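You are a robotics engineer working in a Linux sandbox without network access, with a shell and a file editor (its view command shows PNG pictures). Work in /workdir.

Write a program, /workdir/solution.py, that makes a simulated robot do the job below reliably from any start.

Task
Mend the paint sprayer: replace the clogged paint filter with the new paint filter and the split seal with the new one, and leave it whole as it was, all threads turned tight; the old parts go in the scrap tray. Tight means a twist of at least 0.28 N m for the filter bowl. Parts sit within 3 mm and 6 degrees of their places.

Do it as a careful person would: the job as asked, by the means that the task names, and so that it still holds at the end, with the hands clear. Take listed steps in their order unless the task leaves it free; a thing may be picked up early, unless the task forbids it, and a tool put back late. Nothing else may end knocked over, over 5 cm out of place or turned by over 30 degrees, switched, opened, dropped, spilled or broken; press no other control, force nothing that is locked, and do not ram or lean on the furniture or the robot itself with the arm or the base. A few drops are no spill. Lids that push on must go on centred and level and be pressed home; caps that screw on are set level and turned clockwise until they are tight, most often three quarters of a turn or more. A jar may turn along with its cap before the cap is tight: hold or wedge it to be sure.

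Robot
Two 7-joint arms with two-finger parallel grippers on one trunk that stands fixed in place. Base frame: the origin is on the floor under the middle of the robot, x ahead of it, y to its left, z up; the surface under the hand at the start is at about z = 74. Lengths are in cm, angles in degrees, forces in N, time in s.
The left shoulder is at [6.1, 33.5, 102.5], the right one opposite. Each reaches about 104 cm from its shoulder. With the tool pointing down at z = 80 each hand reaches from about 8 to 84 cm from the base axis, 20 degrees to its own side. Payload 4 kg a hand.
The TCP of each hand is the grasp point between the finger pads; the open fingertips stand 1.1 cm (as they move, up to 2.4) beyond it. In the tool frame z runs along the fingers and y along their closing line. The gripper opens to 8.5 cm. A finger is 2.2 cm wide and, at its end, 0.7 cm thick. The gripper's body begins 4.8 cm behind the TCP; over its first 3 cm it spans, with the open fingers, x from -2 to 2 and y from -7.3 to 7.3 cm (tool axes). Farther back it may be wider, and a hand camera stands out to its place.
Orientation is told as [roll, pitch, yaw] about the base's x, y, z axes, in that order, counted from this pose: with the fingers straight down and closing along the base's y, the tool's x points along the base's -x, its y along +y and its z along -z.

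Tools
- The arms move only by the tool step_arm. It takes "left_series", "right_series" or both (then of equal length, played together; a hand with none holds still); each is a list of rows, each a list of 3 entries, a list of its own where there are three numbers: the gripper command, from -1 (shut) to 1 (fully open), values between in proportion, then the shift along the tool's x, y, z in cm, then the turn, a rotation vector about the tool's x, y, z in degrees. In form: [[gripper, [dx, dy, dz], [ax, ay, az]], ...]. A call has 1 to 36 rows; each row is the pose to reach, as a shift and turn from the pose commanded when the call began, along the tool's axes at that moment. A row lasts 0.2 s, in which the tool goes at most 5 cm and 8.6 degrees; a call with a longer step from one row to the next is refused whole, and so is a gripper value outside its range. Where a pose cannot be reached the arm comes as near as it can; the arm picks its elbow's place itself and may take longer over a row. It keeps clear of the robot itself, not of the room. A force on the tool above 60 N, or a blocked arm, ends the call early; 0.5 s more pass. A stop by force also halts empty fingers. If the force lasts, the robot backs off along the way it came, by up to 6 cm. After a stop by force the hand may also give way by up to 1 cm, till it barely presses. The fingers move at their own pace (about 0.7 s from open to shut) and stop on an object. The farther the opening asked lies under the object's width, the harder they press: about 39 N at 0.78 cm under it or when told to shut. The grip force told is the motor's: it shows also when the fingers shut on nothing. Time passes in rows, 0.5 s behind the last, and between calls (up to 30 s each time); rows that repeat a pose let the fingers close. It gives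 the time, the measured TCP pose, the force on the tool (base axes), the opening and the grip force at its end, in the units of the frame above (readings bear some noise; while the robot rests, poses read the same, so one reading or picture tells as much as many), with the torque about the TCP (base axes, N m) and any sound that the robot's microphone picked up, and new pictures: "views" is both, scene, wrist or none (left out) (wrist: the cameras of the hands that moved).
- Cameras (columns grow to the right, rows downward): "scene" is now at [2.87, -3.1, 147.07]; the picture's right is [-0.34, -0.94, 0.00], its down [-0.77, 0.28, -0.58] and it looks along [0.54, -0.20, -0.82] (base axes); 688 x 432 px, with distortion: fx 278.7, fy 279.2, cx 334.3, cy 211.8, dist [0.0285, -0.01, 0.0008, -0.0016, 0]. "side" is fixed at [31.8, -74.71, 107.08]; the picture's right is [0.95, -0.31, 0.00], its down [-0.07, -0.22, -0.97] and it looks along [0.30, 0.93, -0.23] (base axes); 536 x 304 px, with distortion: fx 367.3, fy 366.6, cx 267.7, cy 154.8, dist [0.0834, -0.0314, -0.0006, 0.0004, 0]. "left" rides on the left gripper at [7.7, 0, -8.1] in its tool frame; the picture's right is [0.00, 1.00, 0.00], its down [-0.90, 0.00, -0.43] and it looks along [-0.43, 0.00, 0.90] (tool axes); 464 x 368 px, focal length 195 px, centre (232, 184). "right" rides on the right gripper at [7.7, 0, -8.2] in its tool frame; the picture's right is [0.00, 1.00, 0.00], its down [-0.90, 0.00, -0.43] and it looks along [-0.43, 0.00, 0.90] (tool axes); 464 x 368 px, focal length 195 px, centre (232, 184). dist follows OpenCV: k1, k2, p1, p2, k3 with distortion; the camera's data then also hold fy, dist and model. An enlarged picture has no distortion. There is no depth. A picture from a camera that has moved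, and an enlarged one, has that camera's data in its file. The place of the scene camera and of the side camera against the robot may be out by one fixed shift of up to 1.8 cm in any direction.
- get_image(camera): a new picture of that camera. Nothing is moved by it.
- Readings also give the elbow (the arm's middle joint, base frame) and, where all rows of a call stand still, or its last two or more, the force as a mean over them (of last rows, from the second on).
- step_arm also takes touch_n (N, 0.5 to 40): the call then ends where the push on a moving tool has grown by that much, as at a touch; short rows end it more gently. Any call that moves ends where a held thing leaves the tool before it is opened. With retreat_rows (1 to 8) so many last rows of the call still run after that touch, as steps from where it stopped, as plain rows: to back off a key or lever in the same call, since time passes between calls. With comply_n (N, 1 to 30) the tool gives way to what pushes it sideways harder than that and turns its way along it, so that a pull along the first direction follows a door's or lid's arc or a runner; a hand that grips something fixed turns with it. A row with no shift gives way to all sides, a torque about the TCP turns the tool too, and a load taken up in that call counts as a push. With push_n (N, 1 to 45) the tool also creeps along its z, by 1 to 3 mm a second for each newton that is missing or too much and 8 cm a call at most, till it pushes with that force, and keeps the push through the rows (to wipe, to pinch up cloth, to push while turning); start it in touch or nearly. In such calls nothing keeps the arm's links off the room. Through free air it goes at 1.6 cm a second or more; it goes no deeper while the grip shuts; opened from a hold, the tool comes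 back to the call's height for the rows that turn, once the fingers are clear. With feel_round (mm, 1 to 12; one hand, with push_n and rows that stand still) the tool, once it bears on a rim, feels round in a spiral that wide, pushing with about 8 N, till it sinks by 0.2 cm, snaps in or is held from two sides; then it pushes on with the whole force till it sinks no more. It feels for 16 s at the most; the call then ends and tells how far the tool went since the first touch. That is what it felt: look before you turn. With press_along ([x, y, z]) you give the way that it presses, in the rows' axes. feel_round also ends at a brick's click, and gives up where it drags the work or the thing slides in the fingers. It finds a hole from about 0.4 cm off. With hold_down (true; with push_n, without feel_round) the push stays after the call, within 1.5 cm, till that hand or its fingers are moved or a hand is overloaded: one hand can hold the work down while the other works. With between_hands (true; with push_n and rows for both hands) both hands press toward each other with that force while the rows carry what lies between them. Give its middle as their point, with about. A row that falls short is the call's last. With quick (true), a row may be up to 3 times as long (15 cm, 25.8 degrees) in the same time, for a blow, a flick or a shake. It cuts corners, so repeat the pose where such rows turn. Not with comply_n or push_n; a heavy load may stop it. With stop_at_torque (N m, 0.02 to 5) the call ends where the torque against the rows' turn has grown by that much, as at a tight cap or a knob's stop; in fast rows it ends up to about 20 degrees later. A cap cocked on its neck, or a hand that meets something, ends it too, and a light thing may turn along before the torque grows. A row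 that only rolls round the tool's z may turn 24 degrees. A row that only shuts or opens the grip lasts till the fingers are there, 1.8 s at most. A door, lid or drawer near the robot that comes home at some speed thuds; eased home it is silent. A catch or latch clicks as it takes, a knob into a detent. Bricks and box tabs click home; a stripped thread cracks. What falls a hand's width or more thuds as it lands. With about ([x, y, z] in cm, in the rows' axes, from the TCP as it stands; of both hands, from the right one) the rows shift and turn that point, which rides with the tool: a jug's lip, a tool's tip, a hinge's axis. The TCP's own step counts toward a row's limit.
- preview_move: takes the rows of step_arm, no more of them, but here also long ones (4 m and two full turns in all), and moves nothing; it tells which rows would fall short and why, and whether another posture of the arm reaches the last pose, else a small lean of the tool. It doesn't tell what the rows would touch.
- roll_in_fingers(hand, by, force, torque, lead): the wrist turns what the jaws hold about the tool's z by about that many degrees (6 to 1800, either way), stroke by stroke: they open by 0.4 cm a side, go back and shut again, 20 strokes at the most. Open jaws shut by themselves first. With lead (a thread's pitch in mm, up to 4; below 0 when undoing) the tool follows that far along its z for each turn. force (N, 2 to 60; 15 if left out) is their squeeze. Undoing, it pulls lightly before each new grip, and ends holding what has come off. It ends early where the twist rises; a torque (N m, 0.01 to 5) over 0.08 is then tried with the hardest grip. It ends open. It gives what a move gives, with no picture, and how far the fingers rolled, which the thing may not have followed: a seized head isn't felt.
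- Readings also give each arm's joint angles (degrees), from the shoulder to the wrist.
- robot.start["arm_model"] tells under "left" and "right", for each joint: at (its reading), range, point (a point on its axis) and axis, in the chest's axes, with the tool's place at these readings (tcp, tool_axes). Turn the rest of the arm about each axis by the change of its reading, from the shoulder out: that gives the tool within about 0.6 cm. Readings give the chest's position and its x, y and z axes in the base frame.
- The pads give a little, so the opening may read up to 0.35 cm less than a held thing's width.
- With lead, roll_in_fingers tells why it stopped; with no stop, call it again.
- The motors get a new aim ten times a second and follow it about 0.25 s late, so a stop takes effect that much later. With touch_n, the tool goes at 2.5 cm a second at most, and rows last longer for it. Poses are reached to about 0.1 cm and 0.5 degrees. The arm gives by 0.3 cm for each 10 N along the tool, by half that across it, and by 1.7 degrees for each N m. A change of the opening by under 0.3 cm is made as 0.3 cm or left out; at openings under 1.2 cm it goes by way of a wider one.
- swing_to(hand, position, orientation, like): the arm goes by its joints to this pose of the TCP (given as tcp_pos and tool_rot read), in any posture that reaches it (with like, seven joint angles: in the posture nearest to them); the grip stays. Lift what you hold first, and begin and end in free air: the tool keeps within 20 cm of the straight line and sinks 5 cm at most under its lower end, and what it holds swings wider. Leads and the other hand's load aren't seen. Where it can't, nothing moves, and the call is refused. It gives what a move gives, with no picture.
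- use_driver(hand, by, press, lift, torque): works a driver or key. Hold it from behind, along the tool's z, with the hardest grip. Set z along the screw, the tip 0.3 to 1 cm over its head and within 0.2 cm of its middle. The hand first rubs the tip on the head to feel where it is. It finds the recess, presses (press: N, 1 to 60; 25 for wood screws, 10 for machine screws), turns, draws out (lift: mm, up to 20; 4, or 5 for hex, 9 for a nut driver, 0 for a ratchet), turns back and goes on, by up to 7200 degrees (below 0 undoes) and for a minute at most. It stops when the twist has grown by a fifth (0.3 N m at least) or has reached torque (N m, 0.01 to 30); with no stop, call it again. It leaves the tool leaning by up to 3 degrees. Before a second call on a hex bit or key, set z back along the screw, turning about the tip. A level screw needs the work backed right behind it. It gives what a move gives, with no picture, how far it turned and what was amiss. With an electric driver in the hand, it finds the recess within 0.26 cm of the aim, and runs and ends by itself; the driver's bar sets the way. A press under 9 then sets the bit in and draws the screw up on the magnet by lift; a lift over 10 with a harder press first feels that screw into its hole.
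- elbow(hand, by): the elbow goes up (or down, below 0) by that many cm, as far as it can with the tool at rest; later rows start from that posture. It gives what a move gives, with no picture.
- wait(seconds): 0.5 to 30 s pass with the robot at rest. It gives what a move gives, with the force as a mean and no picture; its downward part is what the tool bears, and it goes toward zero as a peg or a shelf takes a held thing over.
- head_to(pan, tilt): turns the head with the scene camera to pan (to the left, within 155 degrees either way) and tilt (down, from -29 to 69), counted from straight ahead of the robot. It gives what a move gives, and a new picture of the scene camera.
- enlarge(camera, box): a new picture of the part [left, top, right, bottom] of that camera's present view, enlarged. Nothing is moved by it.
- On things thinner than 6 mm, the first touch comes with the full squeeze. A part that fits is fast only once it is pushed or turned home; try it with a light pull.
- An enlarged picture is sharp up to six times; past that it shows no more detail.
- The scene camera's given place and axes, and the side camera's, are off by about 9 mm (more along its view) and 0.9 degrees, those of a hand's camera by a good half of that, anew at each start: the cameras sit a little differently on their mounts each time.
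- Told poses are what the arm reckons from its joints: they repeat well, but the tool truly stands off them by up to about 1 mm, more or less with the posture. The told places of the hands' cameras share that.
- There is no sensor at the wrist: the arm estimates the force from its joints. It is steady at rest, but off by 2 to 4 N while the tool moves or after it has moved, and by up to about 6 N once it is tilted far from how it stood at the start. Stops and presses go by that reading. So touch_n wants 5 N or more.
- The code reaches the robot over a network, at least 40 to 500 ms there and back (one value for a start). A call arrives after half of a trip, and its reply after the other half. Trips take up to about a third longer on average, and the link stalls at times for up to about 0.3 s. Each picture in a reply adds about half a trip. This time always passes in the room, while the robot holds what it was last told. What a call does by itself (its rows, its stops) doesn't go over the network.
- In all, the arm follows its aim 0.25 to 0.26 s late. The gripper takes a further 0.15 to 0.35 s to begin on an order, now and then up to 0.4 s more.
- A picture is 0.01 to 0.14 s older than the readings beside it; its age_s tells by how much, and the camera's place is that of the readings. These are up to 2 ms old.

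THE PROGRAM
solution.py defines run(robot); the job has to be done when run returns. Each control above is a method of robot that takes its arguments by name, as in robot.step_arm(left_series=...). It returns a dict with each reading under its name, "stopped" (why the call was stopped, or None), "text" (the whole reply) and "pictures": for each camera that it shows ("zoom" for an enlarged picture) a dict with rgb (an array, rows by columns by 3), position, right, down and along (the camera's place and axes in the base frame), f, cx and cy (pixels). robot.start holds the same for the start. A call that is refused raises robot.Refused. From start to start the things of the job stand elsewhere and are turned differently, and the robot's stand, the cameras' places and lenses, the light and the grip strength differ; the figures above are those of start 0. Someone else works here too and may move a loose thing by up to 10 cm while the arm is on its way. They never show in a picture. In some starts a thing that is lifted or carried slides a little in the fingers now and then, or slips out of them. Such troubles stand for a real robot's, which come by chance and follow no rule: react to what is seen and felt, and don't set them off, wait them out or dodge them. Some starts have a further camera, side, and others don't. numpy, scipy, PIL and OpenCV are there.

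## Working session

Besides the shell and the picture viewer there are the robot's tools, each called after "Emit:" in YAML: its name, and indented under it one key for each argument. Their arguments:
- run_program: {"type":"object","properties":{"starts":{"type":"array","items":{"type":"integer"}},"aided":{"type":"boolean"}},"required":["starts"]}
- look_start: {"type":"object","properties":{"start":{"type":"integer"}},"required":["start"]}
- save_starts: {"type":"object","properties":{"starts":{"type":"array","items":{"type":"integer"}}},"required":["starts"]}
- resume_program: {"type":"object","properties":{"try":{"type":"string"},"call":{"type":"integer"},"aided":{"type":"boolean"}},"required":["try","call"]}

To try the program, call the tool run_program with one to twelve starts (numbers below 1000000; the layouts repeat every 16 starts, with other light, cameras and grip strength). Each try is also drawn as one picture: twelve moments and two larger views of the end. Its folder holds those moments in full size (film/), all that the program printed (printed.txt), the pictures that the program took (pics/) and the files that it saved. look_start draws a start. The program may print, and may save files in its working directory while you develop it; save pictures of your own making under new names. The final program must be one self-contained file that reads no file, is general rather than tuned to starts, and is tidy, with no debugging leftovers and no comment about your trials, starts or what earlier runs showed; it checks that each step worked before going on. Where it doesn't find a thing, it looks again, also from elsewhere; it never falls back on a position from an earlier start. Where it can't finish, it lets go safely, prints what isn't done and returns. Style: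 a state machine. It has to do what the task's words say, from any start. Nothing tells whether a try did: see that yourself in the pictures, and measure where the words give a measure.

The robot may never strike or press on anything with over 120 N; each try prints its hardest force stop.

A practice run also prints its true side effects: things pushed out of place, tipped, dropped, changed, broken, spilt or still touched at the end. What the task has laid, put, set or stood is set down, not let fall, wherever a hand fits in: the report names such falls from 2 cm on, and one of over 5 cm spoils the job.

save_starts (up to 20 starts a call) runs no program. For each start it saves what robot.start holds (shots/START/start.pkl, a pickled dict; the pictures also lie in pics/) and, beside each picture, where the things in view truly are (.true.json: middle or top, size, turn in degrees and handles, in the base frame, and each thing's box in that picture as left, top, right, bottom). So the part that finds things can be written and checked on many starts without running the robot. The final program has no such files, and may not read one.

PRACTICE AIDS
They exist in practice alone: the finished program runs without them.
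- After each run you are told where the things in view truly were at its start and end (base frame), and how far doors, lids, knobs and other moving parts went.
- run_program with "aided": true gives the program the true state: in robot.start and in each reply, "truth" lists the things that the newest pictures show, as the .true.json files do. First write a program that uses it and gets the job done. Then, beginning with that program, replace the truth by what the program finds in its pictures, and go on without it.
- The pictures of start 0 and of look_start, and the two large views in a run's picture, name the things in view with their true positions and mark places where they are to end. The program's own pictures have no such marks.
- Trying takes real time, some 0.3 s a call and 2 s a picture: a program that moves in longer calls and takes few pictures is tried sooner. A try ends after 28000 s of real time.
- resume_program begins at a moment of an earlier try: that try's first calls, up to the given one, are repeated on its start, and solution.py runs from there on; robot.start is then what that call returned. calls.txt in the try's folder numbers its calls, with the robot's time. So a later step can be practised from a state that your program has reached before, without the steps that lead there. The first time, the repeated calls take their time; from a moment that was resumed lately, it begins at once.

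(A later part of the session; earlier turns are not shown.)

Emit:
run_program:
  starts: [608,609,610,611,612,614,615,616,619,621]
  aided: true

```text
start 608: the program ran to its end; ended at 882 s after 276 calls; force stops 0; side effects: sprayer old filter on the floor; mud tub was pushed out of place; sprayer bowl is still touched; picture: runs/069_start608/film.png
truly, at the start (base frame, cm): new seal middle [66.5, -7.5, 76.6], turned 180.0 degrees; new paint filter middle [60.7, -2.3, 77.6], turned 95.0 degrees; filter bowl middle [59.0, 5.0, 84.6], turned -90.0 degrees; scrap tray top [50.8, -17.5, 74.4], turned -93.0 degrees; countertop sample middle [55.0, 39.5, 74.9], turned 3.0 degrees
truly, at the end (base frame, cm): new seal middle [66.5, -7.5, 76.6], turned 180.0 degrees; new paint filter middle [60.7, -2.3, 77.6], turned 95.0 degrees; filter bowl middle [43.4, -49.9, 107.9], turned 15.0 degrees; clogged paint filter middle [42.8, 20.1, 1.2], turned -64.0 degrees; split seal middle [59.0, 5.0, 81.0], turned -90.0 degrees; scrap tray top [50.8, -17.5, 74.4], turned -93.0 degrees; tub of joint compound middle [43.1, -54.1, 93.5], turned -86.0 degrees; cup of water middle [51.0, -77.0, 93.5], turned -86.0 degrees; countertop sample middle [55.0, 39.5, 74.9], turned 3.0 degrees; brown mailer right front ear middle [49.8, 57.7, 74.1], turned to -0.0 degrees (shut 90.0, open 0.0); compound mixer paddle middle [75.7, -62.0, 126.9], turned to -0.0 degrees (shut 0.0, open 360.0); brown mailer right inner wall middle [59.0, 49.8, 74.1], turned to 0.0 degrees (shut 90.0, open 0.0); brown mailer right wall top middle [59.0, 53.3, 74.1], turned to 0.0 degrees (shut 90.0, open 0.0); brown mailer right outer wall middle [59.0, 56.9, 74.1], turned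 to 0.0 degrees (shut 90.0, open 0.0); brown mailer front wall middle [49.7, 70.0, 74.1], turned to 0.0 degrees (shut 90.0, open 0.0)
truly, parts that move: compound mixer paddle turns from 0 (shut) to 360 (open) degrees: -0 at the start, -0 to -0 on the way, -0 at the end; brown mailer right front ear turns from 90 (shut) to 0 (open) degrees: -0 at the start, -0 to -0 on the way, -0 at the end; brown mailer right inner wall turns from 90 (shut) to 0 (open) degrees: 0 at the start, 0 to 0 on the way, 0 at the end; brown mailer right wall top turns from 90 (shut) to 0 (open) degrees: 0 at the start, 0 to 0 on the way, 0 at the end; brown mailer right outer wall turns from 90 (shut) to 0 (open) degrees: 0 at the start, 0 to 0 on the way, 0 at the end; brown mailer front wall turns from 90 (shut) to 0 (open) degrees: 0 at the start, 0 to 0 on the way, 0 at the end; brown mailer right back ear turns from 90 (shut) to 0 (open) degrees: 0 at the start, 0 to 0 on the way, 0 at the end; compound mixer head turns from 0 (shut) to 62 (open) degrees: 62 at the start, 62 to 62 on the way, 62 at the end
take_off_bowl: dev drop
scrap_filter: the old filter is not where it was
The old filter does not show anywhere.
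The bowl does not show anywhere.
Not done: the clogged filter is not in the tray; the split seal is not in the tray; the new seal is not fitted; the new filter is not fitted; the bowl is not on; the bowl is not tight.

start 609: the program ran to its end; ended at 911 s after 331 calls; force stops 0; side effects: none; picture: runs/069_start609/film.png
truly, at the start (base frame, cm): new seal middle [66.5, -7.5, 76.6], turned 180.0 degrees; new paint filter middle [65.7, 1.5, 77.6], turned -12.0 degrees; filter bowl middle [59.0, 5.0, 84.6], turned -90.0 degrees; scrap tray top [51.6, -6.8, 74.4], turned -175.0 degrees; countertop sample middle [55.0, 39.5, 74.9], turned 3.0 degrees
truly, at the end (base frame, cm): new seal middle [59.0, 5.0, 81.0], turned -150.0 degrees; new paint filter middle [59.0, 5.0, 84.4], turned 3.0 degrees; filter bowl middle [59.0, 5.0, 84.6], turned -56.0 degrees; clogged paint filter middle [50.5, -8.6, 75.6], turned -174.0 degrees; split seal middle [54.4, -6.4, 74.6], turned 120.0 degrees; scrap tray top [51.6, -6.8, 74.4], turned -175.0 degrees; tub of joint compound middle [52.0, -57.0, 93.5], turned -76.0 degrees; cup of water middle [51.0, -77.0, 93.5], turned -86.0 degrees; countertop sample middle [55.0, 39.5, 74.9], turned 3.0 degrees; brown mailer right front ear middle [49.8, 57.7, 74.1], turned to -0.0 degrees (shut 90.0, open 0.0); brown mailer right inner wall middle [59.0, 49.8, 74.1], turned to 0.0 degrees (shut 90.0, open 0.0); brown mailer right wall top middle [59.0, 53.3, 74.1], turned to 0.0 degrees (shut 90.0, open 0.0); brown mailer right outer wall middle [59.0, 56.9, 74.1], turned to 0.0 degrees (shut 90.0, open 0.0); brown mailer front wall middle [49.7, 70.0, 74.1], turned to 0.0 degrees (shut 90.0,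 open 0.0)
truly, parts that move: brown mailer right front ear turns from 90 (shut) to 0 (open) degrees: -0 at the start, -0 to -0 on the way, -0 at the end; brown mailer right inner wall turns from 90 (shut) to 0 (open) degrees: 0 at the start, 0 to 0 on the way, 0 at the end; brown mailer right wall top turns from 90 (shut) to 0 (open) degrees: 0 at the start, 0 to 0 on the way, 0 at the end; brown mailer right outer wall turns from 90 (shut) to 0 (open) degrees: 0 at the start, 0 to 0 on the way, 0 at the end; brown mailer front wall turns from 90 (shut) to 0 (open) degrees: 0 at the start, 0 to 0 on the way, 0 at the end; brown mailer right back ear turns from 90 (shut) to 0 (open) degrees: 0 at the start, 0 to 0 on the way, 0 at the end
put_on_bowl: dev drop
The sprayer is mended.

start 610: the program ran to its end; ended at 986 s after 285 calls; force stops 0; side effects: sprayer bowl is still touched; picture: runs/069_start610/film.png
truly, at the start (base frame, cm): new seal middle [66.5, -2.5, 76.6], turned 180.0 degrees; new paint filter middle [75.7, -11.0, 77.6], turned -57.0 degrees; filter bowl middle [59.0, 10.0, 84.6], turned -90.0 degrees; scrap tray top [71.1, 11.4, 74.4], turned 90.0 degrees; countertop sample middle [55.0, 44.5, 74.9], turned 3.0 degrees; tub of joint compound middle [52.0, -52.0, 93.5], turned -76.0 degrees
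truly, at the end (base frame, cm): new seal middle [66.5, -2.5, 76.6], turned 180.0 degrees; new paint filter middle [75.7, -11.0, 77.6], turned -57.0 degrees; filter bowl middle [42.7, -42.0, 107.6], turned 117.0 degrees; clogged paint filter middle [68.5, 12.6, 75.6], turned 59.0 degrees; split seal middle [59.0, 9.9, 81.0], turned -90.0 degrees; scrap tray top [71.1, 11.4, 74.4], turned 90.0 degrees; tub of joint compound middle [52.0, -52.0, 93.5], turned -76.0 degrees; cup of water middle [51.0, -72.0, 93.5], turned -86.0 degrees; countertop sample middle [55.0, 44.5, 74.9], turned 3.0 degrees; brown mailer right front ear middle [49.8, 62.7, 74.1], turned to -0.0 degrees (shut 90.0, open 0.0); brown mailer right inner wall middle [59.0, 54.8, 74.1], turned to 0.0 degrees (shut 90.0, open 0.0); brown mailer right wall top middle [59.0, 58.3, 74.1], turned to 0.0 degrees (shut 90.0, open 0.0); brown mailer right outer wall middle [59.0, 61.9, 74.1], turned to 0.0 degrees (shut 90.0, open 0.0)
truly, parts that move: brown mailer right front ear turns from 90 (shut) to 0 (open) degrees: -0 at the start, -0 to -0 on the way, -0 at the end; brown mailer right inner wall turns from 90 (shut) to 0 (open) degrees: 0 at the start, 0 to 0 on the way, 0 at the end; brown mailer right wall top turns from 90 (shut) to 0 (open) degrees: 0 at the start, 0 to 0 on the way, 0 at the end; brown mailer right outer wall turns from 90 (shut) to 0 (open) degrees: 0 at the start, 0 to 0 on the way, 0 at the end; brown mailer right back ear turns from 90 (shut) to 0 (open) degrees: 0 at the start, 0 to 0 on the way, 0 at the end; brown mailer right lid wing turns from 90 (shut) to 0 (open) degrees: 0 at the start, 0 to 0 on the way, 0 at the end; brown mailer lid turns from 90 (shut) to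 0 (open) degrees: -0 at the start, -0 to -0 on the way, -0 at the end; brown mailer back wall turns from 90 (shut) to 0 (open) degrees: -0 at the start, -0 to -0 on the way, -0 at the end
take_off_bowl: dev drop
scrap_filter: the old filter is not where it was
The bowl does not show anywhere.
Not done: the split seal is not in the tray; the new seal is not fitted; the new filter is not fitted; the bowl is not on; the bowl is not tight.

start 611: the program ran to its end; ended at 752 s after 251 calls; force stops 0; side effects: sprayer bowl is still touched; picture: runs/069_start611/film.png
truly, at the start (base frame, cm): new seal middle [66.5, -12.5, 76.6], turned 180.0 degrees; new paint filter middle [75.6, -0.6, 77.6], turned 28.0 degrees; filter bowl middle [59.0, 0.0, 84.6], turned -90.0 degrees; scrap tray top [61.3, -25.3, 74.4], turned -122.0 degrees; tub of joint compound middle [52.0, -62.0, 93.5], turned -76.0 degrees
truly, at the end (base frame, cm): new seal middle [66.7, -11.7, 76.6], turned -177.0 degrees; new paint filter middle [80.2, -13.0, 75.2], turned -102.0 degrees; filter bowl middle [43.3, -50.1, 107.7], turned 33.0 degrees; clogged paint filter middle [58.5, 0.3, 84.6], turned -93.0 degrees; split seal middle [59.0, 0.0, 81.0], turned -90.0 degrees; scrap tray top [61.3, -25.3, 74.4], turned -122.0 degrees; tub of joint compound middle [52.0, -62.0, 93.5], turned -76.0 degrees; brown mailer right front ear middle [49.8, 52.7, 74.1], turned to -0.0 degrees (shut 90.0, open 0.0); countertop sample middle [55.0, 34.5, 74.9], turned 3.0 degrees; brown mailer right inner wall middle [59.0, 44.8, 74.1], turned to 0.0 degrees (shut 90.0, open 0.0); brown mailer right wall top middle [59.0, 48.3, 74.1], turned to 0.0 degrees (shut 90.0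, open 0.0); brown mailer right outer wall middle [59.0, 51.9, 74.1], turned to 0.0 degrees (shut 90.0, open 0.0); cup of water middle [51.0, -82.0, 93.5], turned -86.0 degrees; brown mailer front wall middle [49.7, 65.0, 74.1], turned to 0.0 degrees (shut 90.0, open 0.0); compound mixer paddle middle [75.7, -67.0, 126.9], turned to -0.0 degrees (shut 0.0, open 360.0); brown mailer middle [59.0, 65.0, 74.1], turned -90.0 degrees
truly, parts that move: compound mixer paddle turns from 0 (shut) to 360 (open) degrees: -0 at the start, -0 to -0 on the way, -0 at the end; brown mailer right front ear turns from 90 (shut) to 0 (open) degrees: -0 at the start, -0 to -0 on the way, -0 at the end; brown mailer right inner wall turns from 90 (shut) to 0 (open) degrees: 0 at the start, 0 to 0 on the way, 0 at the end; brown mailer right wall top turns from 90 (shut) to 0 (open) degrees: 0 at the start, 0 to 0 on the way, 0 at the end; brown mailer right outer wall turns from 90 (shut) to 0 (open) degrees: 0 at the start, 0 to 0 on the way, 0 at the end; brown mailer front wall turns from 90 (shut) to 0 (open) degrees: 0 at the start, 0 to 0 on the way, 0 at the end; brown mailer right back ear turns from 90 (shut) to 0 (open) degrees: 0 at the start, 0 to 0 on the way, 0 at the end; brown mailer right lid wing turns from 90 (shut) to 0 (open) degrees: 0 at the start, 0 to 0 on the way, 0 at the end
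take_off_bowl: dev drop
scrap_filter: the old filter is not where it was
The bowl does not show anywhere.
Not done: the clogged filter is not in the tray; the split seal is not in the tray; the new seal is not fitted; the new filter is not fitted; the bowl is not on; the bowl is not tight.

start 612: the program ran to its end; ended at 1223 s after 427 calls; force stops 0; side effects: sprayer old filter on the floor; picture: runs/069_start612/film.png
truly, at the start (base frame, cm): new seal middle [66.5, -7.5, 76.6], turned 180.0 degrees; new paint filter middle [72.0, 1.2, 75.2], turned 1.0 degrees; filter bowl middle [59.0, 5.0, 84.6], turned -90.0 degrees; scrap tray top [52.1, -17.2, 74.4], turned -82.0 degrees; countertop sample middle [55.0, 39.5, 74.9], turned 3.0 degrees; scrap tray middle [52.1, -17.2, 75.5], turned -82.0 degrees
truly, at the end (base frame, cm): new seal middle [59.0, 5.0, 81.0], turned -135.0 degrees; new paint filter middle [59.0, 5.0, 84.4], turned -85.0 degrees; filter bowl middle [59.0, 5.0, 84.6], turned -54.0 degrees; clogged paint filter middle [52.6, -24.0, 1.2], turned 12.0 degrees; split seal middle [52.4, -20.2, 74.6], turned 102.0 degrees; scrap tray top [52.1, -17.2, 74.4], turned -82.0 degrees; tub of joint compound middle [52.0, -57.0, 93.5], turned -76.0 degrees; cup of water middle [51.0, -77.0, 93.5], turned -86.0 degrees; countertop sample middle [55.0, 39.5, 74.9], turned 3.0 degrees; brown mailer right front ear middle [49.8, 57.7, 74.1], turned to -0.0 degrees (shut 90.0, open 0.0); compound mixer paddle middle [75.7, -62.0, 126.9], turned to -0.0 degrees (shut 0.0, open 360.0); brown mailer right inner wall middle [59.0, 49.8, 74.1], turned to 0.0 degrees (shut 90.0, open 0.0); brown mailer right wall top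 middle [59.0, 53.3, 74.1], turned to 0.0 degrees (shut 90.0, open 0.0); brown mailer right outer wall middle [59.0, 56.9, 74.1], turned to 0.0 degrees (shut 90.0, open 0.0); brown mailer front wall middle [49.7, 70.0, 74.1], turned to 0.0 degrees (shut 90.0, open 0.0)
truly, parts that move: compound mixer paddle turns from 0 (shut) to 360 (open) degrees: -0 at the start, -0 to -0 on the way, -0 at the end; brown mailer right front ear turns from 90 (shut) to 0 (open) degrees: -0 at the start, -0 to -0 on the way, -0 at the end; brown mailer right inner wall turns from 90 (shut) to 0 (open) degrees: 0 at the start, 0 to 0 on the way, 0 at the end; brown mailer right wall top turns from 90 (shut) to 0 (open) degrees: 0 at the start, 0 to 0 on the way, 0 at the end; brown mailer right outer wall turns from 90 (shut) to 0 (open) degrees: 0 at the start, 0 to 0 on the way, 0 at the end; brown mailer front wall turns from 90 (shut) to 0 (open) degrees: 0 at the start, 0 to 0 on the way, 0 at the end; brown mailer right back ear turns from 90 (shut) to 0 (open) degrees: 0 at the start, 0 to 0 on the way, 0 at the end; brown mailer right lid wing turns from 90 (shut) to 0 (open) degrees: 0 at the start, 0 to 0 on the way, 0 at the end
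take_off_bowl: dev drop
The old filter does not show anywhere.
bring_out: the bowl is not where it was
scrap_seal: the hand met something on its way to the old seal
scrap_seal: the right hand was stopped: stopped in row 5 (right hand): the held thing left the tool; the commanded pose is now the measured one
fit_filter: no hand fits round the new filter
Not done: the clogged filter is not in the tray.

start 614: the program ran to its end; ended at 887 s after 291 calls; force stops 0; side effects: sprayer old filter on the floor; picture: runs/069_start614/film.png
truly, at the start (base frame, cm): new seal middle [66.5, -7.5, 76.6], turned 180.0 degrees; new paint filter middle [80.3, -13.0, 77.6], turned -85.0 degrees; filter bowl middle [59.0, 5.0, 84.6], turned -90.0 degrees; scrap tray top [52.3, -10.0, 74.4], turned -84.0 degrees; countertop sample middle [55.0, 39.5, 74.9], turned 3.0 degrees; scrap tray middle [52.3, -10.0, 75.5], turned -84.0 degrees
truly, at the end (base frame, cm): new seal middle [59.1, 5.0, 81.0], turned -150.0 degrees; new paint filter middle [59.0, 5.0, 84.4], turned -70.0 degrees; filter bowl middle [59.0, 5.0, 84.6], turned -165.0 degrees; split seal middle [55.3, -9.9, 74.6], turned 30.0 degrees; scrap tray top [52.3, -10.0, 74.4], turned -84.0 degrees; tub of joint compound middle [52.0, -57.0, 93.5], turned -76.0 degrees; cup of water middle [51.0, -77.0, 93.5], turned -86.0 degrees; countertop sample middle [55.0, 39.5, 74.9], turned 3.0 degrees; brown mailer right front ear middle [49.8, 57.7, 74.1], turned to -0.0 degrees (shut 90.0, open 0.0); compound mixer paddle middle [75.7, -62.0, 126.9], turned to -0.0 degrees (shut 0.0, open 360.0); brown mailer right inner wall middle [59.0, 49.8, 74.1], turned to 0.0 degrees (shut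 90.0, open 0.0); brown mailer right wall top middle [59.0, 53.3, 74.1], turned to 0.0 degrees (shut 90.0, open 0.0); brown mailer right outer wall middle [59.0, 56.9, 74.1], turned to 0.0 degrees (shut 90.0, open 0.0); brown mailer front wall middle [49.7, 70.0, 74.1], turned to 0.0 degrees (shut 90.0, open 0.0)
truly, parts that move: compound mixer paddle turns from 0 (shut) to 360 (open) degrees: -0 at the start, -0 to -0 on the way, -0 at the end; brown mailer right front ear turns from 90 (shut) to 0 (open) degrees: -0 at the start, -0 to -0 on the way, -0 at the end; brown mailer right inner wall turns from 90 (shut) to 0 (open) degrees: 0 at the start, 0 to 0 on the way, 0 at the end; brown mailer right wall top turns from 90 (shut) to 0 (open) degrees: 0 at the start, 0 to 0 on the way, 0 at the end; brown mailer right outer wall turns from 90 (shut) to 0 (open) degrees: 0 at the start, 0 to 0 on the way, 0 at the end; brown mailer front wall turns from 90 (shut) to 0 (open) degrees: 0 at the start, 0 to 0 on the way, 0 at the end; brown mailer right back ear turns from 90 (shut) to 0 (open) degrees: 0 at the start, 0 to 0 on the way, 0 at the end; brown mailer right lid wing turns from 90 (shut) to 0 (open) degrees: 0 at the start, 0 to 0 on the way, 0 at the end
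take_off_bowl: dev drop
The old filter does not show anywhere.
Not done: the clogged filter is not in the tray.

start 615: the program ran to its end; ended at 853 s after 313 calls; force stops 0; side effects: none; picture: runs/069_start615/film.png
truly, at the start (base frame, cm): new seal middle [66.5, 12.5, 76.6], turned 180.0 degrees; new paint filter middle [56.6, 32.3, 78.4], turned -32.0 degrees; filter bowl middle [59.0, 25.0, 84.6], turned -90.0 degrees; scrap tray top [53.7, 9.0, 74.4], turned -122.0 degrees; scrap tray middle [53.7, 9.0, 75.5], turned -122.0 degrees; tub of joint compound middle [52.0, -37.0, 93.5], turned -76.0 degrees
truly, at the end (base frame, cm): new seal middle [59.0, 25.0, 81.0], turned 178.0 degrees; new paint filter middle [59.0, 24.9, 84.4], turned -53.0 degrees; filter bowl middle [59.0, 25.0, 84.6], turned -122.0 degrees; clogged paint filter middle [54.0, 6.8, 75.6], turned -32.0 degrees; split seal middle [51.3, 10.4, 74.6], turned -1.0 degrees; scrap tray top [53.7, 9.0, 74.4], turned -122.0 degrees; tub of joint compound middle [52.0, -37.0, 93.5], turned -76.0 degrees; cup of water middle [51.0, -57.0, 93.5], turned -86.0 degrees; compound mixer paddle middle [75.7, -42.0, 126.9], turned to -0.0 degrees (shut 0.0, open 360.0); countertop sample middle [55.0, 59.5, 74.9], turned 3.0 degrees
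truly, parts that move: compound mixer paddle turns from 0 (shut) to 360 (open) degrees: -0 at the start, -0 to -0 on the way, -0 at the end; brown mailer right inner wall turns from 90 (shut) to 0 (open) degrees: 0 at the start, 0 to 0 on the way, 0 at the end; brown mailer right wall top turns from 90 (shut) to 0 (open) degrees: 0 at the start, 0 to 0 on the way, 0 at the end; brown mailer right front ear turns from 90 (shut) to 0 (open) degrees: -0 at the start, -0 to -0 on the way, -0 at the end; brown mailer right outer wall turns from 90 (shut) to 0 (open) degrees: 0 at the start, 0 to 0 on the way, 0 at the end; brown mailer right back ear turns from 90 (shut) to 0 (open) degrees: 0 at the start, 0 to 0 on the way, 0 at the end; brown mailer front wall turns from 90 (shut) to 0 (open) degrees: 0 at the start, 0 to 0 on the way, 0 at the end
put_on_bowl: dev drop
The sprayer is mended.

start 616: the program ran to its end; ended at 908 s after 294 calls; force stops 0; side effects: none; picture: runs/069_start616/film.png
truly, at the start (base frame, cm): new seal middle [66.5, -7.5, 76.6], turned -180.0 degrees; new paint filter middle [75.9, -10.2, 78.8], turned -151.0 degrees; filter bowl middle [59.0, 5.0, 84.6], turned -90.0 degrees; scrap tray top [53.9, -11.3, 74.4], turned -109.0 degrees; countertop sample middle [55.0, 39.5, 74.9], turned 3.0 degrees
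truly, at the end (base frame, cm): new seal middle [59.0, 4.9, 81.0], turned -167.0 degrees; new paint filter middle [59.0, 5.0, 84.4], turned -131.0 degrees; filter bowl middle [59.0, 5.0, 84.6], turned -100.0 degrees; clogged paint filter middle [55.7, -10.6, 75.6], turned 71.0 degrees; split seal middle [52.7, -14.2, 74.6], turned -150.0 degrees; scrap tray top [53.9, -11.3, 74.4], turned -109.0 degrees; tub of joint compound middle [52.0, -57.0, 93.5], turned -76.0 degrees; cup of water middle [51.0, -77.0, 93.5], turned -86.0 degrees; countertop sample middle [55.0, 39.5, 74.9], turned 3.0 degrees; brown mailer right front ear middle [49.7, 57.8, 74.1], turned to -0.0 degrees (shut 90.0, open 0.0); brown mailer right inner wall middle [59.0, 49.8, 74.1], turned to 0.0 degrees (shut 90.0, open 0.0); brown mailer right wall top middle [59.0, 53.3, 74.1], turned to 0.0 degrees (shut 90.0, open 0.0); brown mailer right outer wall middle [59.0, 56.9, 74.1], turned to 0.0 degrees (shut 90.0, open 0.0); brown mailer front wall middle [49.6, 70.0, 74.1], turned to 0.0 degrees (shut 90.0, open 0.0)
truly, parts that move: brown mailer right front ear turns from 90 (shut) to 0 (open) degrees: -0 at the start, -0 to -0 on the way, -0 at the end; brown mailer right inner wall turns from 90 (shut) to 0 (open) degrees: 0 at the start, 0 to 0 on the way, 0 at the end; brown mailer right wall top turns from 90 (shut) to 0 (open) degrees: 0 at the start, 0 to 0 on the way, 0 at the end; brown mailer right outer wall turns from 90 (shut) to 0 (open) degrees: 0 at the start, 0 to 0 on the way, 0 at the end; brown mailer front wall turns from 90 (shut) to 0 (open) degrees: 0 at the start, 0 to 0 on the way, 0 at the end; brown mailer right back ear turns from 90 (shut) to 0 (open) degrees: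 0 at the start, 0 to 0 on the way, 0 at the end; brown mailer right lid wing turns from 90 (shut) to 0 (open) degrees: 0 at the start, 0 to 0 on the way, 0 at the end; brown mailer back wall turns from 90 (shut) to 0 (open) degrees: -0 at the start, -0 to -0 on the way, -0 at the end
take_off_bowl: dev drop
fit_filter: the right hand was stopped: stopped in row 5 (right hand): the held thing left the tool; the commanded pose is now the measured one
fit_filter: no hand fits round the new filter
bring_out: the new filter is not in the fingers
The sprayer is mended.

start 619: the program ran to its end; ended at 369 s after 122 calls; force stops 0; side effects: none; picture: runs/069_start619/film.png
truly, at the start (base frame, cm): new seal middle [66.5, -2.5, 76.6], turned -180.0 degrees; new paint filter middle [70.9, 2.5, 77.6], turned -135.0 degrees; filter bowl middle [59.0, 10.0, 84.6], turned -90.0 degrees; scrap tray top [54.3, -2.3, 74.4], turned -112.0 degrees; tub of joint compound middle [52.0, -52.0, 93.5], turned -76.0 degrees; scrap tray middle [54.3, -2.3, 75.5], turned -112.0 degrees
truly, at the end (base frame, cm): new seal middle [66.4, -2.6, 76.6], turned -179.0 degrees; new paint filter middle [66.9, 5.2, 75.2], turned -98.0 degrees; filter bowl middle [74.2, 9.1, 76.6], turned -111.0 degrees; clogged paint filter middle [59.0, 10.0, 84.4], turned -90.0 degrees; split seal middle [59.0, 10.0, 81.0], turned -90.0 degrees; scrap tray top [54.3, -2.3, 74.4], turned -112.0 degrees; tub of joint compound middle [52.0, -52.0, 93.5], turned -76.0 degrees; cup of water middle [51.0, -72.0, 93.5], turned -86.0 degrees; countertop sample middle [55.0, 44.5, 74.9], turned 3.0 degrees; brown mailer right front ear middle [49.7, 62.8, 74.1], turned to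 -0.0 degrees (shut 90.0, open 0.0); brown mailer right inner wall middle [59.0, 54.8, 74.1], turned to 0.0 degrees (shut 90.0, open 0.0); brown mailer right wall top middle [59.0, 58.3, 74.1], turned to 0.0 degrees (shut 90.0, open 0.0); brown mailer right outer wall middle [59.0, 61.9, 74.1], turned to 0.0 degrees (shut 90.0, open 0.0)
truly, parts that move: brown mailer right front ear turns from 90 (shut) to 0 (open) degrees: -0 at the start, -0 to -0 on the way, -0 at the end; brown mailer right inner wall turns from 90 (shut) to 0 (open) degrees: 0 at the start, 0 to 0 on the way, 0 at the end; brown mailer right wall top turns from 90 (shut) to 0 (open) degrees: 0 at the start, 0 to 0 on the way, 0 at the end; brown mailer right outer wall turns from 90 (shut) to 0 (open) degrees: 0 at the start, 0 to 0 on the way, 0 at the end; brown mailer right back ear turns from 90 (shut) to 0 (open) degrees: 0 at the start, 0 to 0 on the way, 0 at the end
take_off_bowl: dev drop
The new filter does not show anywhere.
Not done: the clogged filter is not in the tray; the split seal is not in the tray; the new seal is not fitted; the new filter is not fitted; the bowl is not on; the bowl is not tight.

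start 621: the program ran to its end; ended at 769 s after 258 calls; force stops 0; side effects: none; picture: runs/069_start621/film.png
truly, at the start (base frame, cm): new seal middle [71.5, -2.5, 76.6], turned 180.0 degrees; new paint filter middle [71.7, -11.1, 77.6], turned 119.0 degrees; filter bowl middle [64.0, 10.0, 84.6], turned -90.0 degrees; scrap tray top [58.0, -11.3, 74.4], turned -110.0 degrees; scrap tray middle [58.0, -11.3, 75.5], turned -110.0 degrees; tub of joint compound middle [57.0, -52.0, 93.5], turned -76.0 degrees
truly, at the end (base frame, cm): new seal middle [64.0, 10.0, 81.0], turned 164.0 degrees; new paint filter middle [64.0, 10.0, 84.4], turned 134.0 degrees; filter bowl middle [64.0, 10.0, 84.6], turned -101.0 degrees; clogged paint filter middle [56.1, -12.5, 75.6], turned -19.0 degrees; split seal middle [61.0, -12.5, 74.6], turned -120.0 degrees; scrap tray top [58.0, -11.3, 74.4], turned -110.0 degrees; tub of joint compound middle [57.0, -52.0, 93.5], turned -76.0 degrees; cup of water middle [56.0, -72.0, 93.5], turned -86.0 degrees; countertop sample middle [60.0, 44.5, 74.9], turned 3.0 degrees; brown mailer right front ear middle [54.8, 62.7, 74.1], turned to -0.0 degrees (shut 90.0, open 0.0); compound mixer paddle middle [80.7, -57.0, 126.9], turned to -0.0 degrees (shut 0.0, open 360.0); brown mailer right inner wall middle [64.0, 54.8, 74.1], turned to 0.0 degrees (shut 90.0, open 0.0); brown mailer right wall top middle [64.0, 58.3, 74.1], turned to 0.0 degrees (shut 90.0, open 0.0)
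truly, parts that move: compound mixer paddle turns from 0 (shut) to 360 (open) degrees: -0 at the start, -0 to -0 on the way, -0 at the end; brown mailer right front ear turns from 90 (shut) to 0 (open) degrees: -0 at the start, -0 to -0 on the way, -0 at the end; brown mailer right inner wall turns from 90 (shut) to 0 (open) degrees: 0 at the start, 0 to 0 on the way, 0 at the end; brown mailer right wall top turns from 90 (shut) to 0 (open) degrees: 0 at the start, 0 to 0 on the way, 0 at the end; brown mailer right outer wall turns from 90 (shut) to 0 (open) degrees: 0 at the start, 0 to 0 on the way, 0 at the end; brown mailer right back ear turns from 90 (shut) to 0 (open) degrees: 0 at the start, 0 to 0 on the way, 0 at the end; brown mailer right lid wing turns from 90 (shut) to 0 (open) degrees: 0 at the start, 0 to 0 on the way, 0 at the end; brown mailer back wall turns from 90 (shut) to 0 (open) degrees: -0 at the start, -0 to -0 on the way, -0 at the end
put_on_bowl: dev drop
The sprayer is mended.
```

```bash
cd /workdir; for s in 608 610 611; do echo == $s; grep -A26 "STATE take_off_bowl" runs/069_start$s/log.txt | grep -v -E "places|STATE decide|roll_in" | head -24 | cut -c1-210; done
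```

```text
== 608
[ 51  101.1   6.7] STATE take_off_bowl
[ 53  104.7   8.5] GRIP bowl left slant 0 centre [0.   0.   4.83] at [58.92  5.18 89.43] lean [0. 0.] hd 60 posture [10.8 70.2 85.3 10.4] risk 0.0 part [58.92  5.18 84.6 ] truth ([59.0, 5.0, 84.6], 0)
[ 56  111.5   8.6] see bowl [58.93  5.13 84.59] [-0. -0.  1.] 0.74 1 truth ([59.0, 5.0, 84.6], 0)
[ 73  277.6   9.0] step_arm {'views': 'none'} -> ['heard: thud']
[ 74  279.7   9.0] DROPPED bowl 0.62 [66.52  6.45 93.5 ]
[ 74  279.7   9.0] PRINT take_off_bowl: dev drop
[ 74  279.7   9.0] STATE recover
[ 79  292.8   9.0] STATE find_part
[ 81  297.0  15.6] see bowl [76.37  5.89 76.66] [ 0.91 -0.4  -0.08] 0.69 11 truth ([76.6, 5.7, 76.6], 91)
[ 83  306.4  21.8] see bowl [76.32  5.85 76.61] [ 0.91 -0.4  -0.06] 0.75 13 truth ([76.6, 5.7, 76.6], 91)
[ 83  306.4  21.8] LOCATED bowl True [76.39  5.85 76.49] [ 0.92 -0.4   0.  ] truth ([76.6, 5.7, 76.6], 91)
[ 83  306.4  21.8] STATE look_over
[ 85  315.7  22.1] STATE find_part
[ 87  319.5  23.6] see old filter [58.86  5.06 84.4 ] [0. 0. 1.] 0.89 2 truth ([59.0, 5.0, 84.4], 0)
[ 89  323.9  24.4] see old filter [58.92  5.06 84.4 ] [0. 0. 1.] 0.87 2 truth ([59.0, 5.0, 84.4], 0)
[ 89  323.9  24.5] LOCATED old filter True [58.92  5.06 84.4 ] [0. 0. 1.] truth ([59.0, 5.0, 84.4], 0)
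[ 89  323.9  24.5] STATE find_part
[ 91  327.6  25.2] see new filter [60.61 -2.2  78.2 ] [-0.  0.  1.] 1.0 2 truth ([60.7, -2.3, 77.6], 0)
[ 93  331.4  26.5] see new filter [60.65 -2.17 77.58] [0.   0.01 1.  ] 0.98 3 truth ([60.7, -2.3, 77.6], 0)
[ 93  331.4  26.5] LOCATED new filter True [60.65 -2.18 77.6 ] [0. 0. 1.] truth ([60.7, -2.3, 77.6], 0)
== 610
[ 52  105.0   6.5] STATE take_off_bowl
[ 55  113.0   7.7] GRIP bowl left slant 0 centre [0.   0.   4.83] at [59.06  9.93 89.43] lean [0. 0.] hd 45 posture [ 12.7  67.4 103.9  10.6] risk 0.0 part [59.06  9.93 84.6 ] truth ([59.0, 10.0, 84.6], 0)
[ 58  119.8   7.8] see bowl [59.02  9.87 84.66] [-0. -0.  1.] 0.74 1 truth ([59.0, 10.0, 84.6], 0)
[ 68  277.3   8.1] step_arm {'views': 'none'} -> ['heard: thud']
[ 69  279.3   8.1] DROPPED bowl 0.94 [73.11 35.14 86.28]
[ 69  279.3   8.1] PRINT take_off_bowl: dev drop
[ 69  279.3   8.1] STATE recover
[ 74  292.1   8.2] STATE find_part
[ 78  300.1  15.7] see bowl [70.23 45.22 77.7 ] [-0.92  0.14  0.37] 0.4 7 truth ([69.9, 49.0, 77.7], 105)
[ 80  309.7  19.2] see bowl [62.08 15.58 79.48] [0.66 0.11 0.74] 0.39 1 truth ([69.9, 49.0, 77.7], 105)
[ 82  316.6  26.4] see bowl [67.22 -1.67 76.49] [-1.    0.03 -0.  ] 0.43 1 truth ([69.9, 49.0, 77.7], 105)
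[ 84  326.0  34.1] see bowl [57.98 18.13 91.09] [-0.09 -0.09  0.99] 0.4 1 truth ([69.9, 49.0, 77.7], 105)
[ 86  336.4  41.3] see bowl [68.08 -1.23 78.73] [-0.87 -0.   -0.49] 0.55 3 truth ([69.9, 49.0, 77.7], 105)
[ 88  346.5  50.1] see bowl [54.8  43.4  78.11] [ 0.86  0.25 -0.45] 0.65 6 truth ([69.9, 49.0, 77.7], 105)
[ 90  358.4  53.6] see bowl [55.18 44.27 76.14] [1.   0.06 0.  ] 0.47 3 truth ([69.9, 49.0, 77.7], 105)
[ 92  366.0  56.0] see bowl [54.76 43.67 77.89] [ 0.86  0.24 -0.45] 0.3 1 truth ([69.9, 49.0, 77.7], 105)
[ 94  373.0  65.2] see bowl [54.69 36.64 78.64] [ 0.11 -0.    0.99] 0.54 5 truth ([69.9, 49.0, 77.7], 105)
[ 97  389.3  72.1] see bowl [ 68.41 -27.61  79.4 ] [-0. -0. -1.] 0.6 2 truth ([69.9, 49.0, 77.7], 105)
[ 99  398.3  74.3] see bowl [ 68.71 -27.01  79.4 ] [-0. -0. -1.] 0.18 1 truth ([69.9, 49.0, 77.7], 105)
[101  403.8  80.6] see bowl [ 64.18 -29.43  79.44] [-0.    0.87  0.49] 0.19 12 truth ([69.9, 49.0, 77.7], 105)
[104  417.0  91.9] see bowl [69.96 48.73 77.7 ] [-0.19  0.94 -0.29] 0.9 15 truth ([69.9, 49.0, 77.7], 105)
[106  430.9  96.8] see bowl [69.95 48.78 77.95] [-0.19  0.94 -0.27] 0.63 10 truth ([69.9, 49.0, 77.7], 105)
[113  455.3  97.3] LOCATED bowl True [70.01 48.86 77.77] [-0.2   0.94 -0.27] truth ([69.9, 49.0, 77.7], 105)
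== 611
[ 53  100.1   6.7] STATE take_off_bowl
[ 55  104.1   8.0] GRIP bowl left slant 0 centre [0.   0.   4.83] at [58.89  0.03 89.43] lean [0. 0.] hd 45 posture [ 8.8 73.4 96.8 10.2] risk 0.0 part [58.89  0.03 84.6 ] truth ([59.0, 0.0, 84.6], 0)
[ 58  109.9   8.1] see bowl [59.12  0.08 84.72] [ 0. -0.  1.] 0.74 1 truth ([59.0, 0.0, 84.6], 0)
[ 73  268.7   8.4] step_arm {'views': 'none'} -> ['heard: thud']
[ 74  270.6   8.4] DROPPED bowl 0.91 [67.5   1.52 86.3 ]
[ 74  270.6   8.4] PRINT take_off_bowl: dev drop
[ 74  270.6   8.5] STATE recover
[ 78  281.1   8.5] STATE find_part
[ 80  285.4  12.4] see bowl [77.68 -1.24 76.69] [ 0.99 -0.13 -0.09] 0.85 5 truth ([78.0, -1.4, 76.6], 91)
[ 82  291.6  17.4] see bowl [78.15 -1.3  76.16] [ 0.99 -0.14 -0.02] 0.78 11 truth ([78.0, -1.4, 76.6], 91)
[ 82  291.6  17.4] LOCATED bowl True [77.97 -1.29 76.49] [ 0.99 -0.14  0.  ] truth ([78.0, -1.4, 76.6], 91)
[ 82  291.6  17.4] STATE look_over
[ 85  303.2  17.6] STATE find_part
[ 87  306.3  18.6] see old filter [59.07 -0.09 84.4 ] [0. 0. 1.] 0.88 1 truth ([59.0, 0.0, 84.4], 0)
[ 89  309.7  21.4] see old filter [59.13 -0.03 84.4 ] [0. 0. 1.] 0.85 5 truth ([59.0, 0.0, 84.4], 0)
[ 89  309.7  21.4] LOCATED old filter True [59.13 -0.03 84.4 ] [0. 0. 1.] truth ([59.0, 0.0, 84.4], 0)
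[ 89  309.7  21.4] STATE find_part
[ 91  314.6  21.8] see new filter [ 75.3  -10.08  78.29] [0. 0. 1.] 0.1 1 truth ([80.2, -13.0, 75.2], 90)
[ 95  319.2  23.1] see new filter [ 80.38 -12.8   75.09] [ 0.97 -0.17  0.16] 0.99 4 truth ([80.2, -13.0, 75.2], 90)
[ 97  322.8  24.6] see new filter [ 80.03 -12.9   75.65] [ 0.98 -0.19  0.  ] 0.85 4 truth ([80.2, -13.0, 75.2], 90)
```

View /workdir/runs/069_start608/film.png

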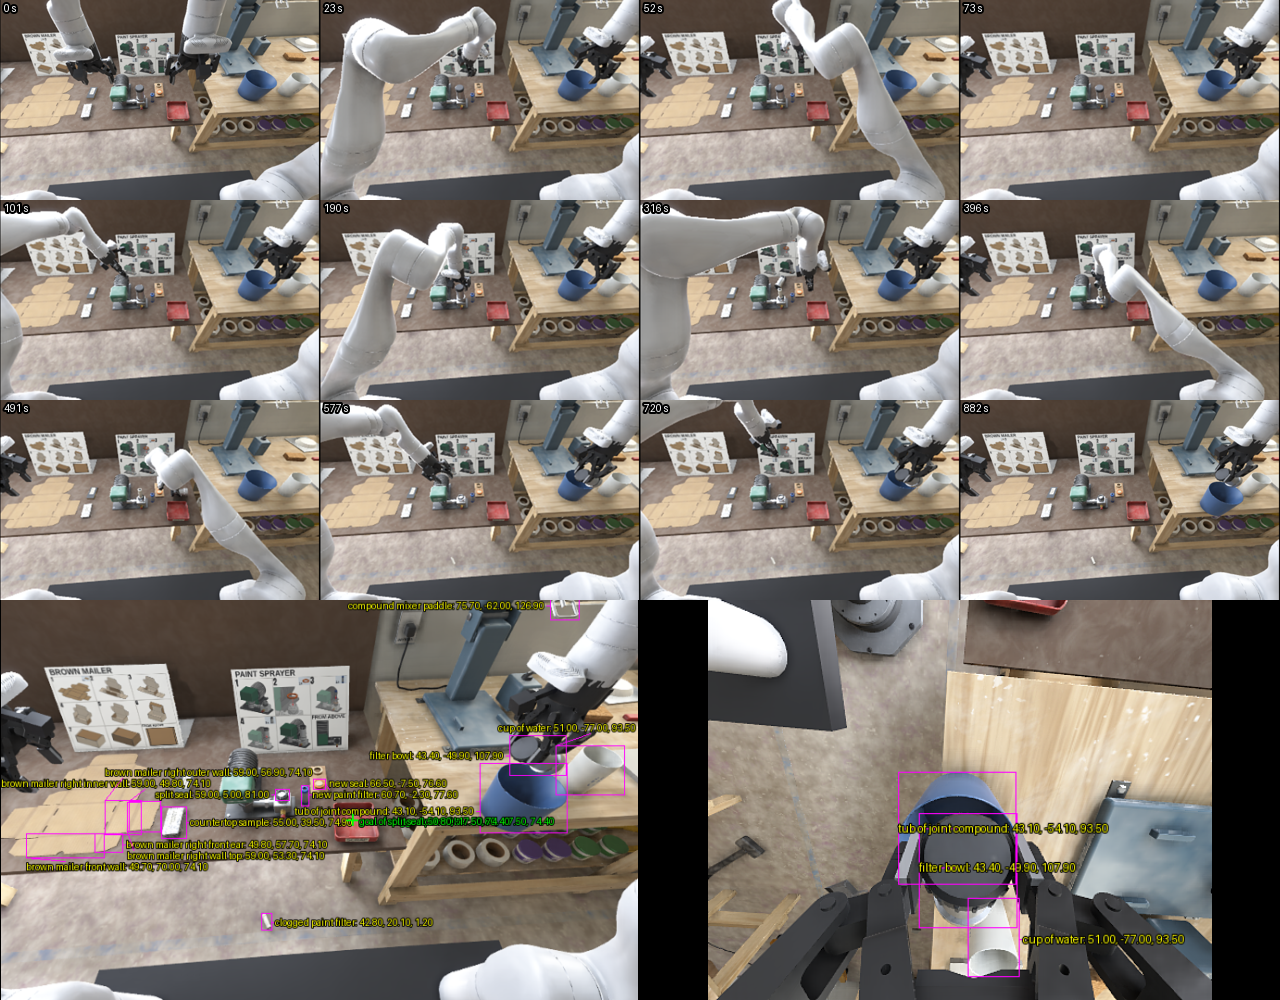

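```bash
cd /workdir; for s in 608 610 611; do echo == $s; grep -A13 "STATE bring_out" runs/069_start$s/log.txt | grep -v -E "places|STATE decide|roll_in" | head -13 | cut -c1-230; done; diff src_bak_055/60_work.py src/60_work.py | head -120
```

```text
== 608
[ 93  331.4  26.5] STATE bring_out
[103  355.6  42.1] GRIP bowl right slant 105 centre [-0.19  0.    1.58] at [76.02  5.56 78.01] lean [  7. -20.] hd 154 posture [ 4.4 50.5 63.9 17.5] risk 1.4 part [76.39  5.85 76.49] truth ([76.6, 5.7, 76.6], 91)
[107  381.2  42.3] see bowl [76.48  5.78 76.53] [ 0.91 -0.41 -0.  ] 0.86 1 truth ([76.6, 5.7, 76.6], 91)
[117  397.5  42.6] feeling 1 [ 64.08 -20.66  82.68]
[119  404.1  42.6] HOVER bowl [ 64.08 -20.44  76.6 ] [0. 1. 0.] lean [15. -0.] hd -90 posture [ 15.2  49.8 -88.4   6.3] risk 4.2 open 4.48
[120  404.1  42.9] see bowl [ 64.01 -20.29  81.19] [-0.  1. -0.] 0.68 1 truth ([64.1, -20.2, 81.2], 91)
[127  417.8  43.0] LOWER gap 0.01 F [ 0.2  0.9 -1.7] open 4.48
[130  421.9  43.3] see bowl [ 63.85 -20.43  76.68] [0.01 1.   0.02] 0.7 1 truth ([63.9, -20.4, 76.6], 91)
[130  421.9  43.3] STATE bring_out
[141  448.8  59.6] GRIP bowl right slant 60 centre [-0.17  0.    1.03] at [ 63.85 -19.82  77.3 ] lean [-30.   0.] hd -90 posture [  8.9  77.7 -46.7  37.2] risk 0.9 part [ 63.85 -20.49  76.49] truth ([63.9, -20.4, 76.6], 91)
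[145  472.8  59.8] see bowl [ 63.83 -20.46  76.47] [ 0.01  1.   -0.  ] 0.6 1 truth ([63.9, -20.4, 76.6], 91)
[158  496.6  60.1] HOVER bowl [69.73  5.99 79.4 ] [-0.  0.  1.] lean [ 58. -16.] hd -105 posture [  15.3   42.9 -133.5   82.7] risk 2.4 open 4.4
[159  496.6  61.3] see bowl [69.57  6.   84.09] [0.01 0.02 1.  ] 0.78 1 truth ([69.7, 6.0, 84.1], 1)
== 610
[124  478.1 102.0] STATE bring_out
[135  504.2 124.7] GRIP bowl left slant -60 centre [0.17 0.   1.73] at [69.73 50.18 78.86] lean [-44.  -9.] hd 102 posture [  3.1  87.2 116.5  32. ] risk 41.1 part [70.01 48.86 77.77] truth ([69.9, 49.0, 77.7], 105)
[136  527.2 124.7] feeling 6 [69.73 50.18 83.36]
[139  536.2 124.8] see bowl [69.97 49.   77.77] [-0.2   0.94 -0.27] 0.72 1 truth ([69.9, 49.0, 77.7], 105)
[150  560.2 125.6] HOVER bowl [ 63.   -13.29  79.4 ] [ 0. -0.  1.] lean [-58. -16.] hd -75 posture [ 19.7  38.1 -33.5  99.7] risk 0.7 open 4.41
[151  560.2 126.0] see bowl [ 63.01 -13.66  83.73] [ 0.02 -0.05  1.  ] 0.74 1 truth ([62.9, -13.4, 83.9], 1)
[158  576.2 126.0] step_arm {'views': 'none', 'touch_n': 6.0} -> ['the left wrist leant on something, up to 61 N', 'hardest press of base, trunk or arm so far: 60 N', 'stops so far: 1', 'stopped in row 32 (left hand): the arm was 
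[158  576.2 126.0] LOWER gap 1.2 F [ 0.5 -1.9  0. ] open 4.41
[161  585.5 126.2] HOVER bowl [ 67.8  -13.29  76.6 ] [-0.5   0.87  0.  ] lean [-23. -13.] hd 120 posture [ 9.5 35.3 33.   4.7] risk 0.5 open 4.41
[162  585.5 126.5] see bowl [ 67.76 -13.3   81.12] [-0.5   0.87 -0.02] 0.73 1 truth ([67.7, -13.1, 81.3], 86)
[169  598.5 126.5] LOWER gap -0.25 F [0.2 0.7 0.4] open 4.35
[172  602.4 126.8] see bowl [ 67.69 -13.25  76.57] [-0.49  0.87 -0.04] 0.82 1 truth ([67.7, -13.2, 76.6], 91)
[172  602.4 126.8] STATE bring_out
== 611
[ 97  322.8  24.6] STATE bring_out
[108  345.3  39.0] GRIP bowl left slant 120 centre [-0.17  0.    1.53] at [77.36 -1.21 77.9 ] lean [ -4. -30.] hd 172 posture [  9.   34.7 -46.7  37.1] risk 0.3 part [77.97 -1.29 76.49] truth ([78.0, -1.4, 76.6], 91)
[111  364.8  39.2] see bowl [77.82 -1.21 76.46] [ 0.99 -0.12  0.  ] 0.85 1 truth ([78.0, -1.4, 76.6], 91)
[117  378.6  39.4] HOVER bowl [67.28 -5.18 76.6 ] [-0. -1.  0.] lean [-30.  14.] hd 94 posture [ 1.7 81.  71.7 23.2] risk 2.2 open 4.35
[118  378.6  39.7] see bowl [67.2  -5.1  80.91] [ 0. -1. -0.] 0.61 1 truth ([67.3, -5.4, 81.2], 91)
[125  389.0  39.7] LOWER gap 1.06 F [0.5 1.2 0.5] open 4.35
[127  395.0  40.1] HOVER bowl [ 54.08 -11.18  76.6 ] [-0. -1.  0.] lean [-30.   0.] hd 90 posture [17.8 32.2 83.6 29.6] risk 3.2 open 4.35
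[128  395.0  40.4] see bowl [ 54.02 -11.24  81.24] [ 0.   -1.    0.09] 0.66 1 truth ([54.0, -11.5, 81.4], 89)
[135  407.1  40.4] LOWER gap 0.08 F [ 0.4 -0.2 -0.9] open 4.35
[138  410.7  40.7] see bowl [ 53.93 -11.03  76.3 ] [-0.01 -1.   -0.  ] 0.7 1 truth ([53.9, -11.3, 76.6], 91)
[138  410.7  40.7] STATE bring_out
[148  430.8  58.6] GRIP bowl right slant 60 centre [-0.17  0.    1.03] at [ 53.92 -11.73  77.3 ] lean [30. -0.] hd 89 posture [25.9 33.4 65.5 37.4] risk 0.5 part [ 53.93 -11.06  76.49] truth ([53.9, -11.3, 76.6], 91)
[153  459.1  58.7] see bowl [ 53.82 -11.24  76.61] [-0.01 -1.   -0.  ] 0.58 1 truth ([53.9, -11.3, 76.6], 91)
19a20
>         """Moves one hand with the other at rest; into uncharted space it feels its way."""
23c24,28
<         arm.go(self.planner.route(arm, goal))
---
>         route, body = self.planner.route(arm, goal), body_of(arm.opening, arm.load)
>         charted = max((k for k, pose in enumerate(route, 1) if self.bench.trespass(pose.to_world(body)) < 9), default=0)
>         if charted<len(route): log('feeling',len(route)-charted,goal.p)
>         arm.go(route[:charted])
>         arm.go(route[charted:], touch_n=15)
129,130c134,137
<     def free_places(self, name):
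<         """(cost, place) for clear spots for a part, away from the front edge and from where the work goes on."""
---
>     def free_places(self, name, all_round):
>         """(cost, place) for clear spots for a part, away from the front edge and from where the work goes on.
> 
>         Unless all_round, the search ends with the first picture that shows good ones."""
148c155
<             if sum(cost < 21.0 for cost, _ in found) > 3:
---
>             if not all_round and sum(cost < 21.0 for cost, _ in found) > 3:
152c159
<             if len(chosen) < 20 and all(flat_distance(place, other) > 3.0 for _, other in chosen):
---
>             if len(chosen) < 40 and all(flat_distance(place, other) > 3.0 for _, other in chosen):
179c186
<         task = self.arms, bench.parts[name], grips or GRIPS[name], targets, rises
---
>         task = self.arms, bench.parts[name], grips or GRIPS[name], targets, rises, np.inf if grips else AWKWARD_COST
185c192
<                                  and Planner(bench.without(other)).best_grip(*task)), name)
---
>                                  and Planner(bench.without(other), bool(grips)).best_grip(*task)), name)
189c196,200
<         self.travel(arm, pose.shifted(way_out(pose) * HOVER))
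---
>         try:
>             self.travel(arm, pose.shifted(way_out(pose) * HOVER))
>         except Setback:
>             bench.snags.append(pose)
>             raise
224a236,244
>     def has_swung(self, arm):
>         """Lifts the bowl till it could hang free, and sees whether it has swung in the fingers."""
>         before = arm.load
>         arm.go(subdivided(self.planner.climb(arm, arm.pose, body_of(arm.opening, before), BENCH_Z + HOVER)))
>         arm.check_hold()
>         arm.load = measure_swing(arm.look(past_load=False), before)
>         log('swing',round(angle_between(arm.load.axis, before.axis)),arm.load.carried(arm.pose).centre,arm.load.carried(arm.pose).axis,'truth',_tr('bowl'))
>         return angle_between(arm.load.axis, before.axis) > 10
> 
260,262c280,283
<     def rest_places(self, part, or_lying=False):
<         """(cost, target) for a part on clear spots of the bench, from where it can be taken up again."""
<         places = self.free_places(part.name)
---
>     def rest_places(self, part, any_way=False):
>         """(cost, target) for a part on clear spots of the bench, from where it can be taken up again.
> 
>         With any_way, it may be anywhere round the sprayer, and may lie."""
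264,270c285,290
<         standing = [(cost, part.placed(place + UP * height)) for cost, place in places]
<         targets = self.planner.handy(self.arms, standing, GRIPS[part.name])
<         if or_lying and "seal" not in part.name:
<             is_bowl = part.name == "bowl"
<             extra, height, grips = (25, BOWL_LYING, TIPPING_GRIPS) if is_bowl else (0, part.radius, GRIPS[part.name])
<             lying = [(cost + extra, part.placed(place + UP * height, turn(UP * heading)[:, 0]))
<                      for cost, place in places[::2] for heading in range(0, 360, 30)]
---
>         standing = [(cost, part.placed(place + UP * height)) for cost, place in self.free_places(part.name, any_way)]
>         targets = sorted(self.planner.handy(self.arms, standing, GRIPS[part.name]), key=lambda entry: entry[0])
>         if any_way and "seal" not in part.name:
>             height, grips = (BOWL_LYING, TIPPING_GRIPS) if part.name == "bowl" else (part.radius, GRIPS[part.name])
>             lying = [(2 * cost, part.placed(at_height(target.centre, BENCH_Z + height), turn(UP * heading)[:, 0]))
>                      for cost, target in targets[:10] for heading in range(0, 360, 30)]
366c386
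<                 self.put_aside(arm, self.rest_places(arm.load, or_lying=True))
---
>                 self.put_aside(arm, self.rest_places(arm.load, any_way=True))
```

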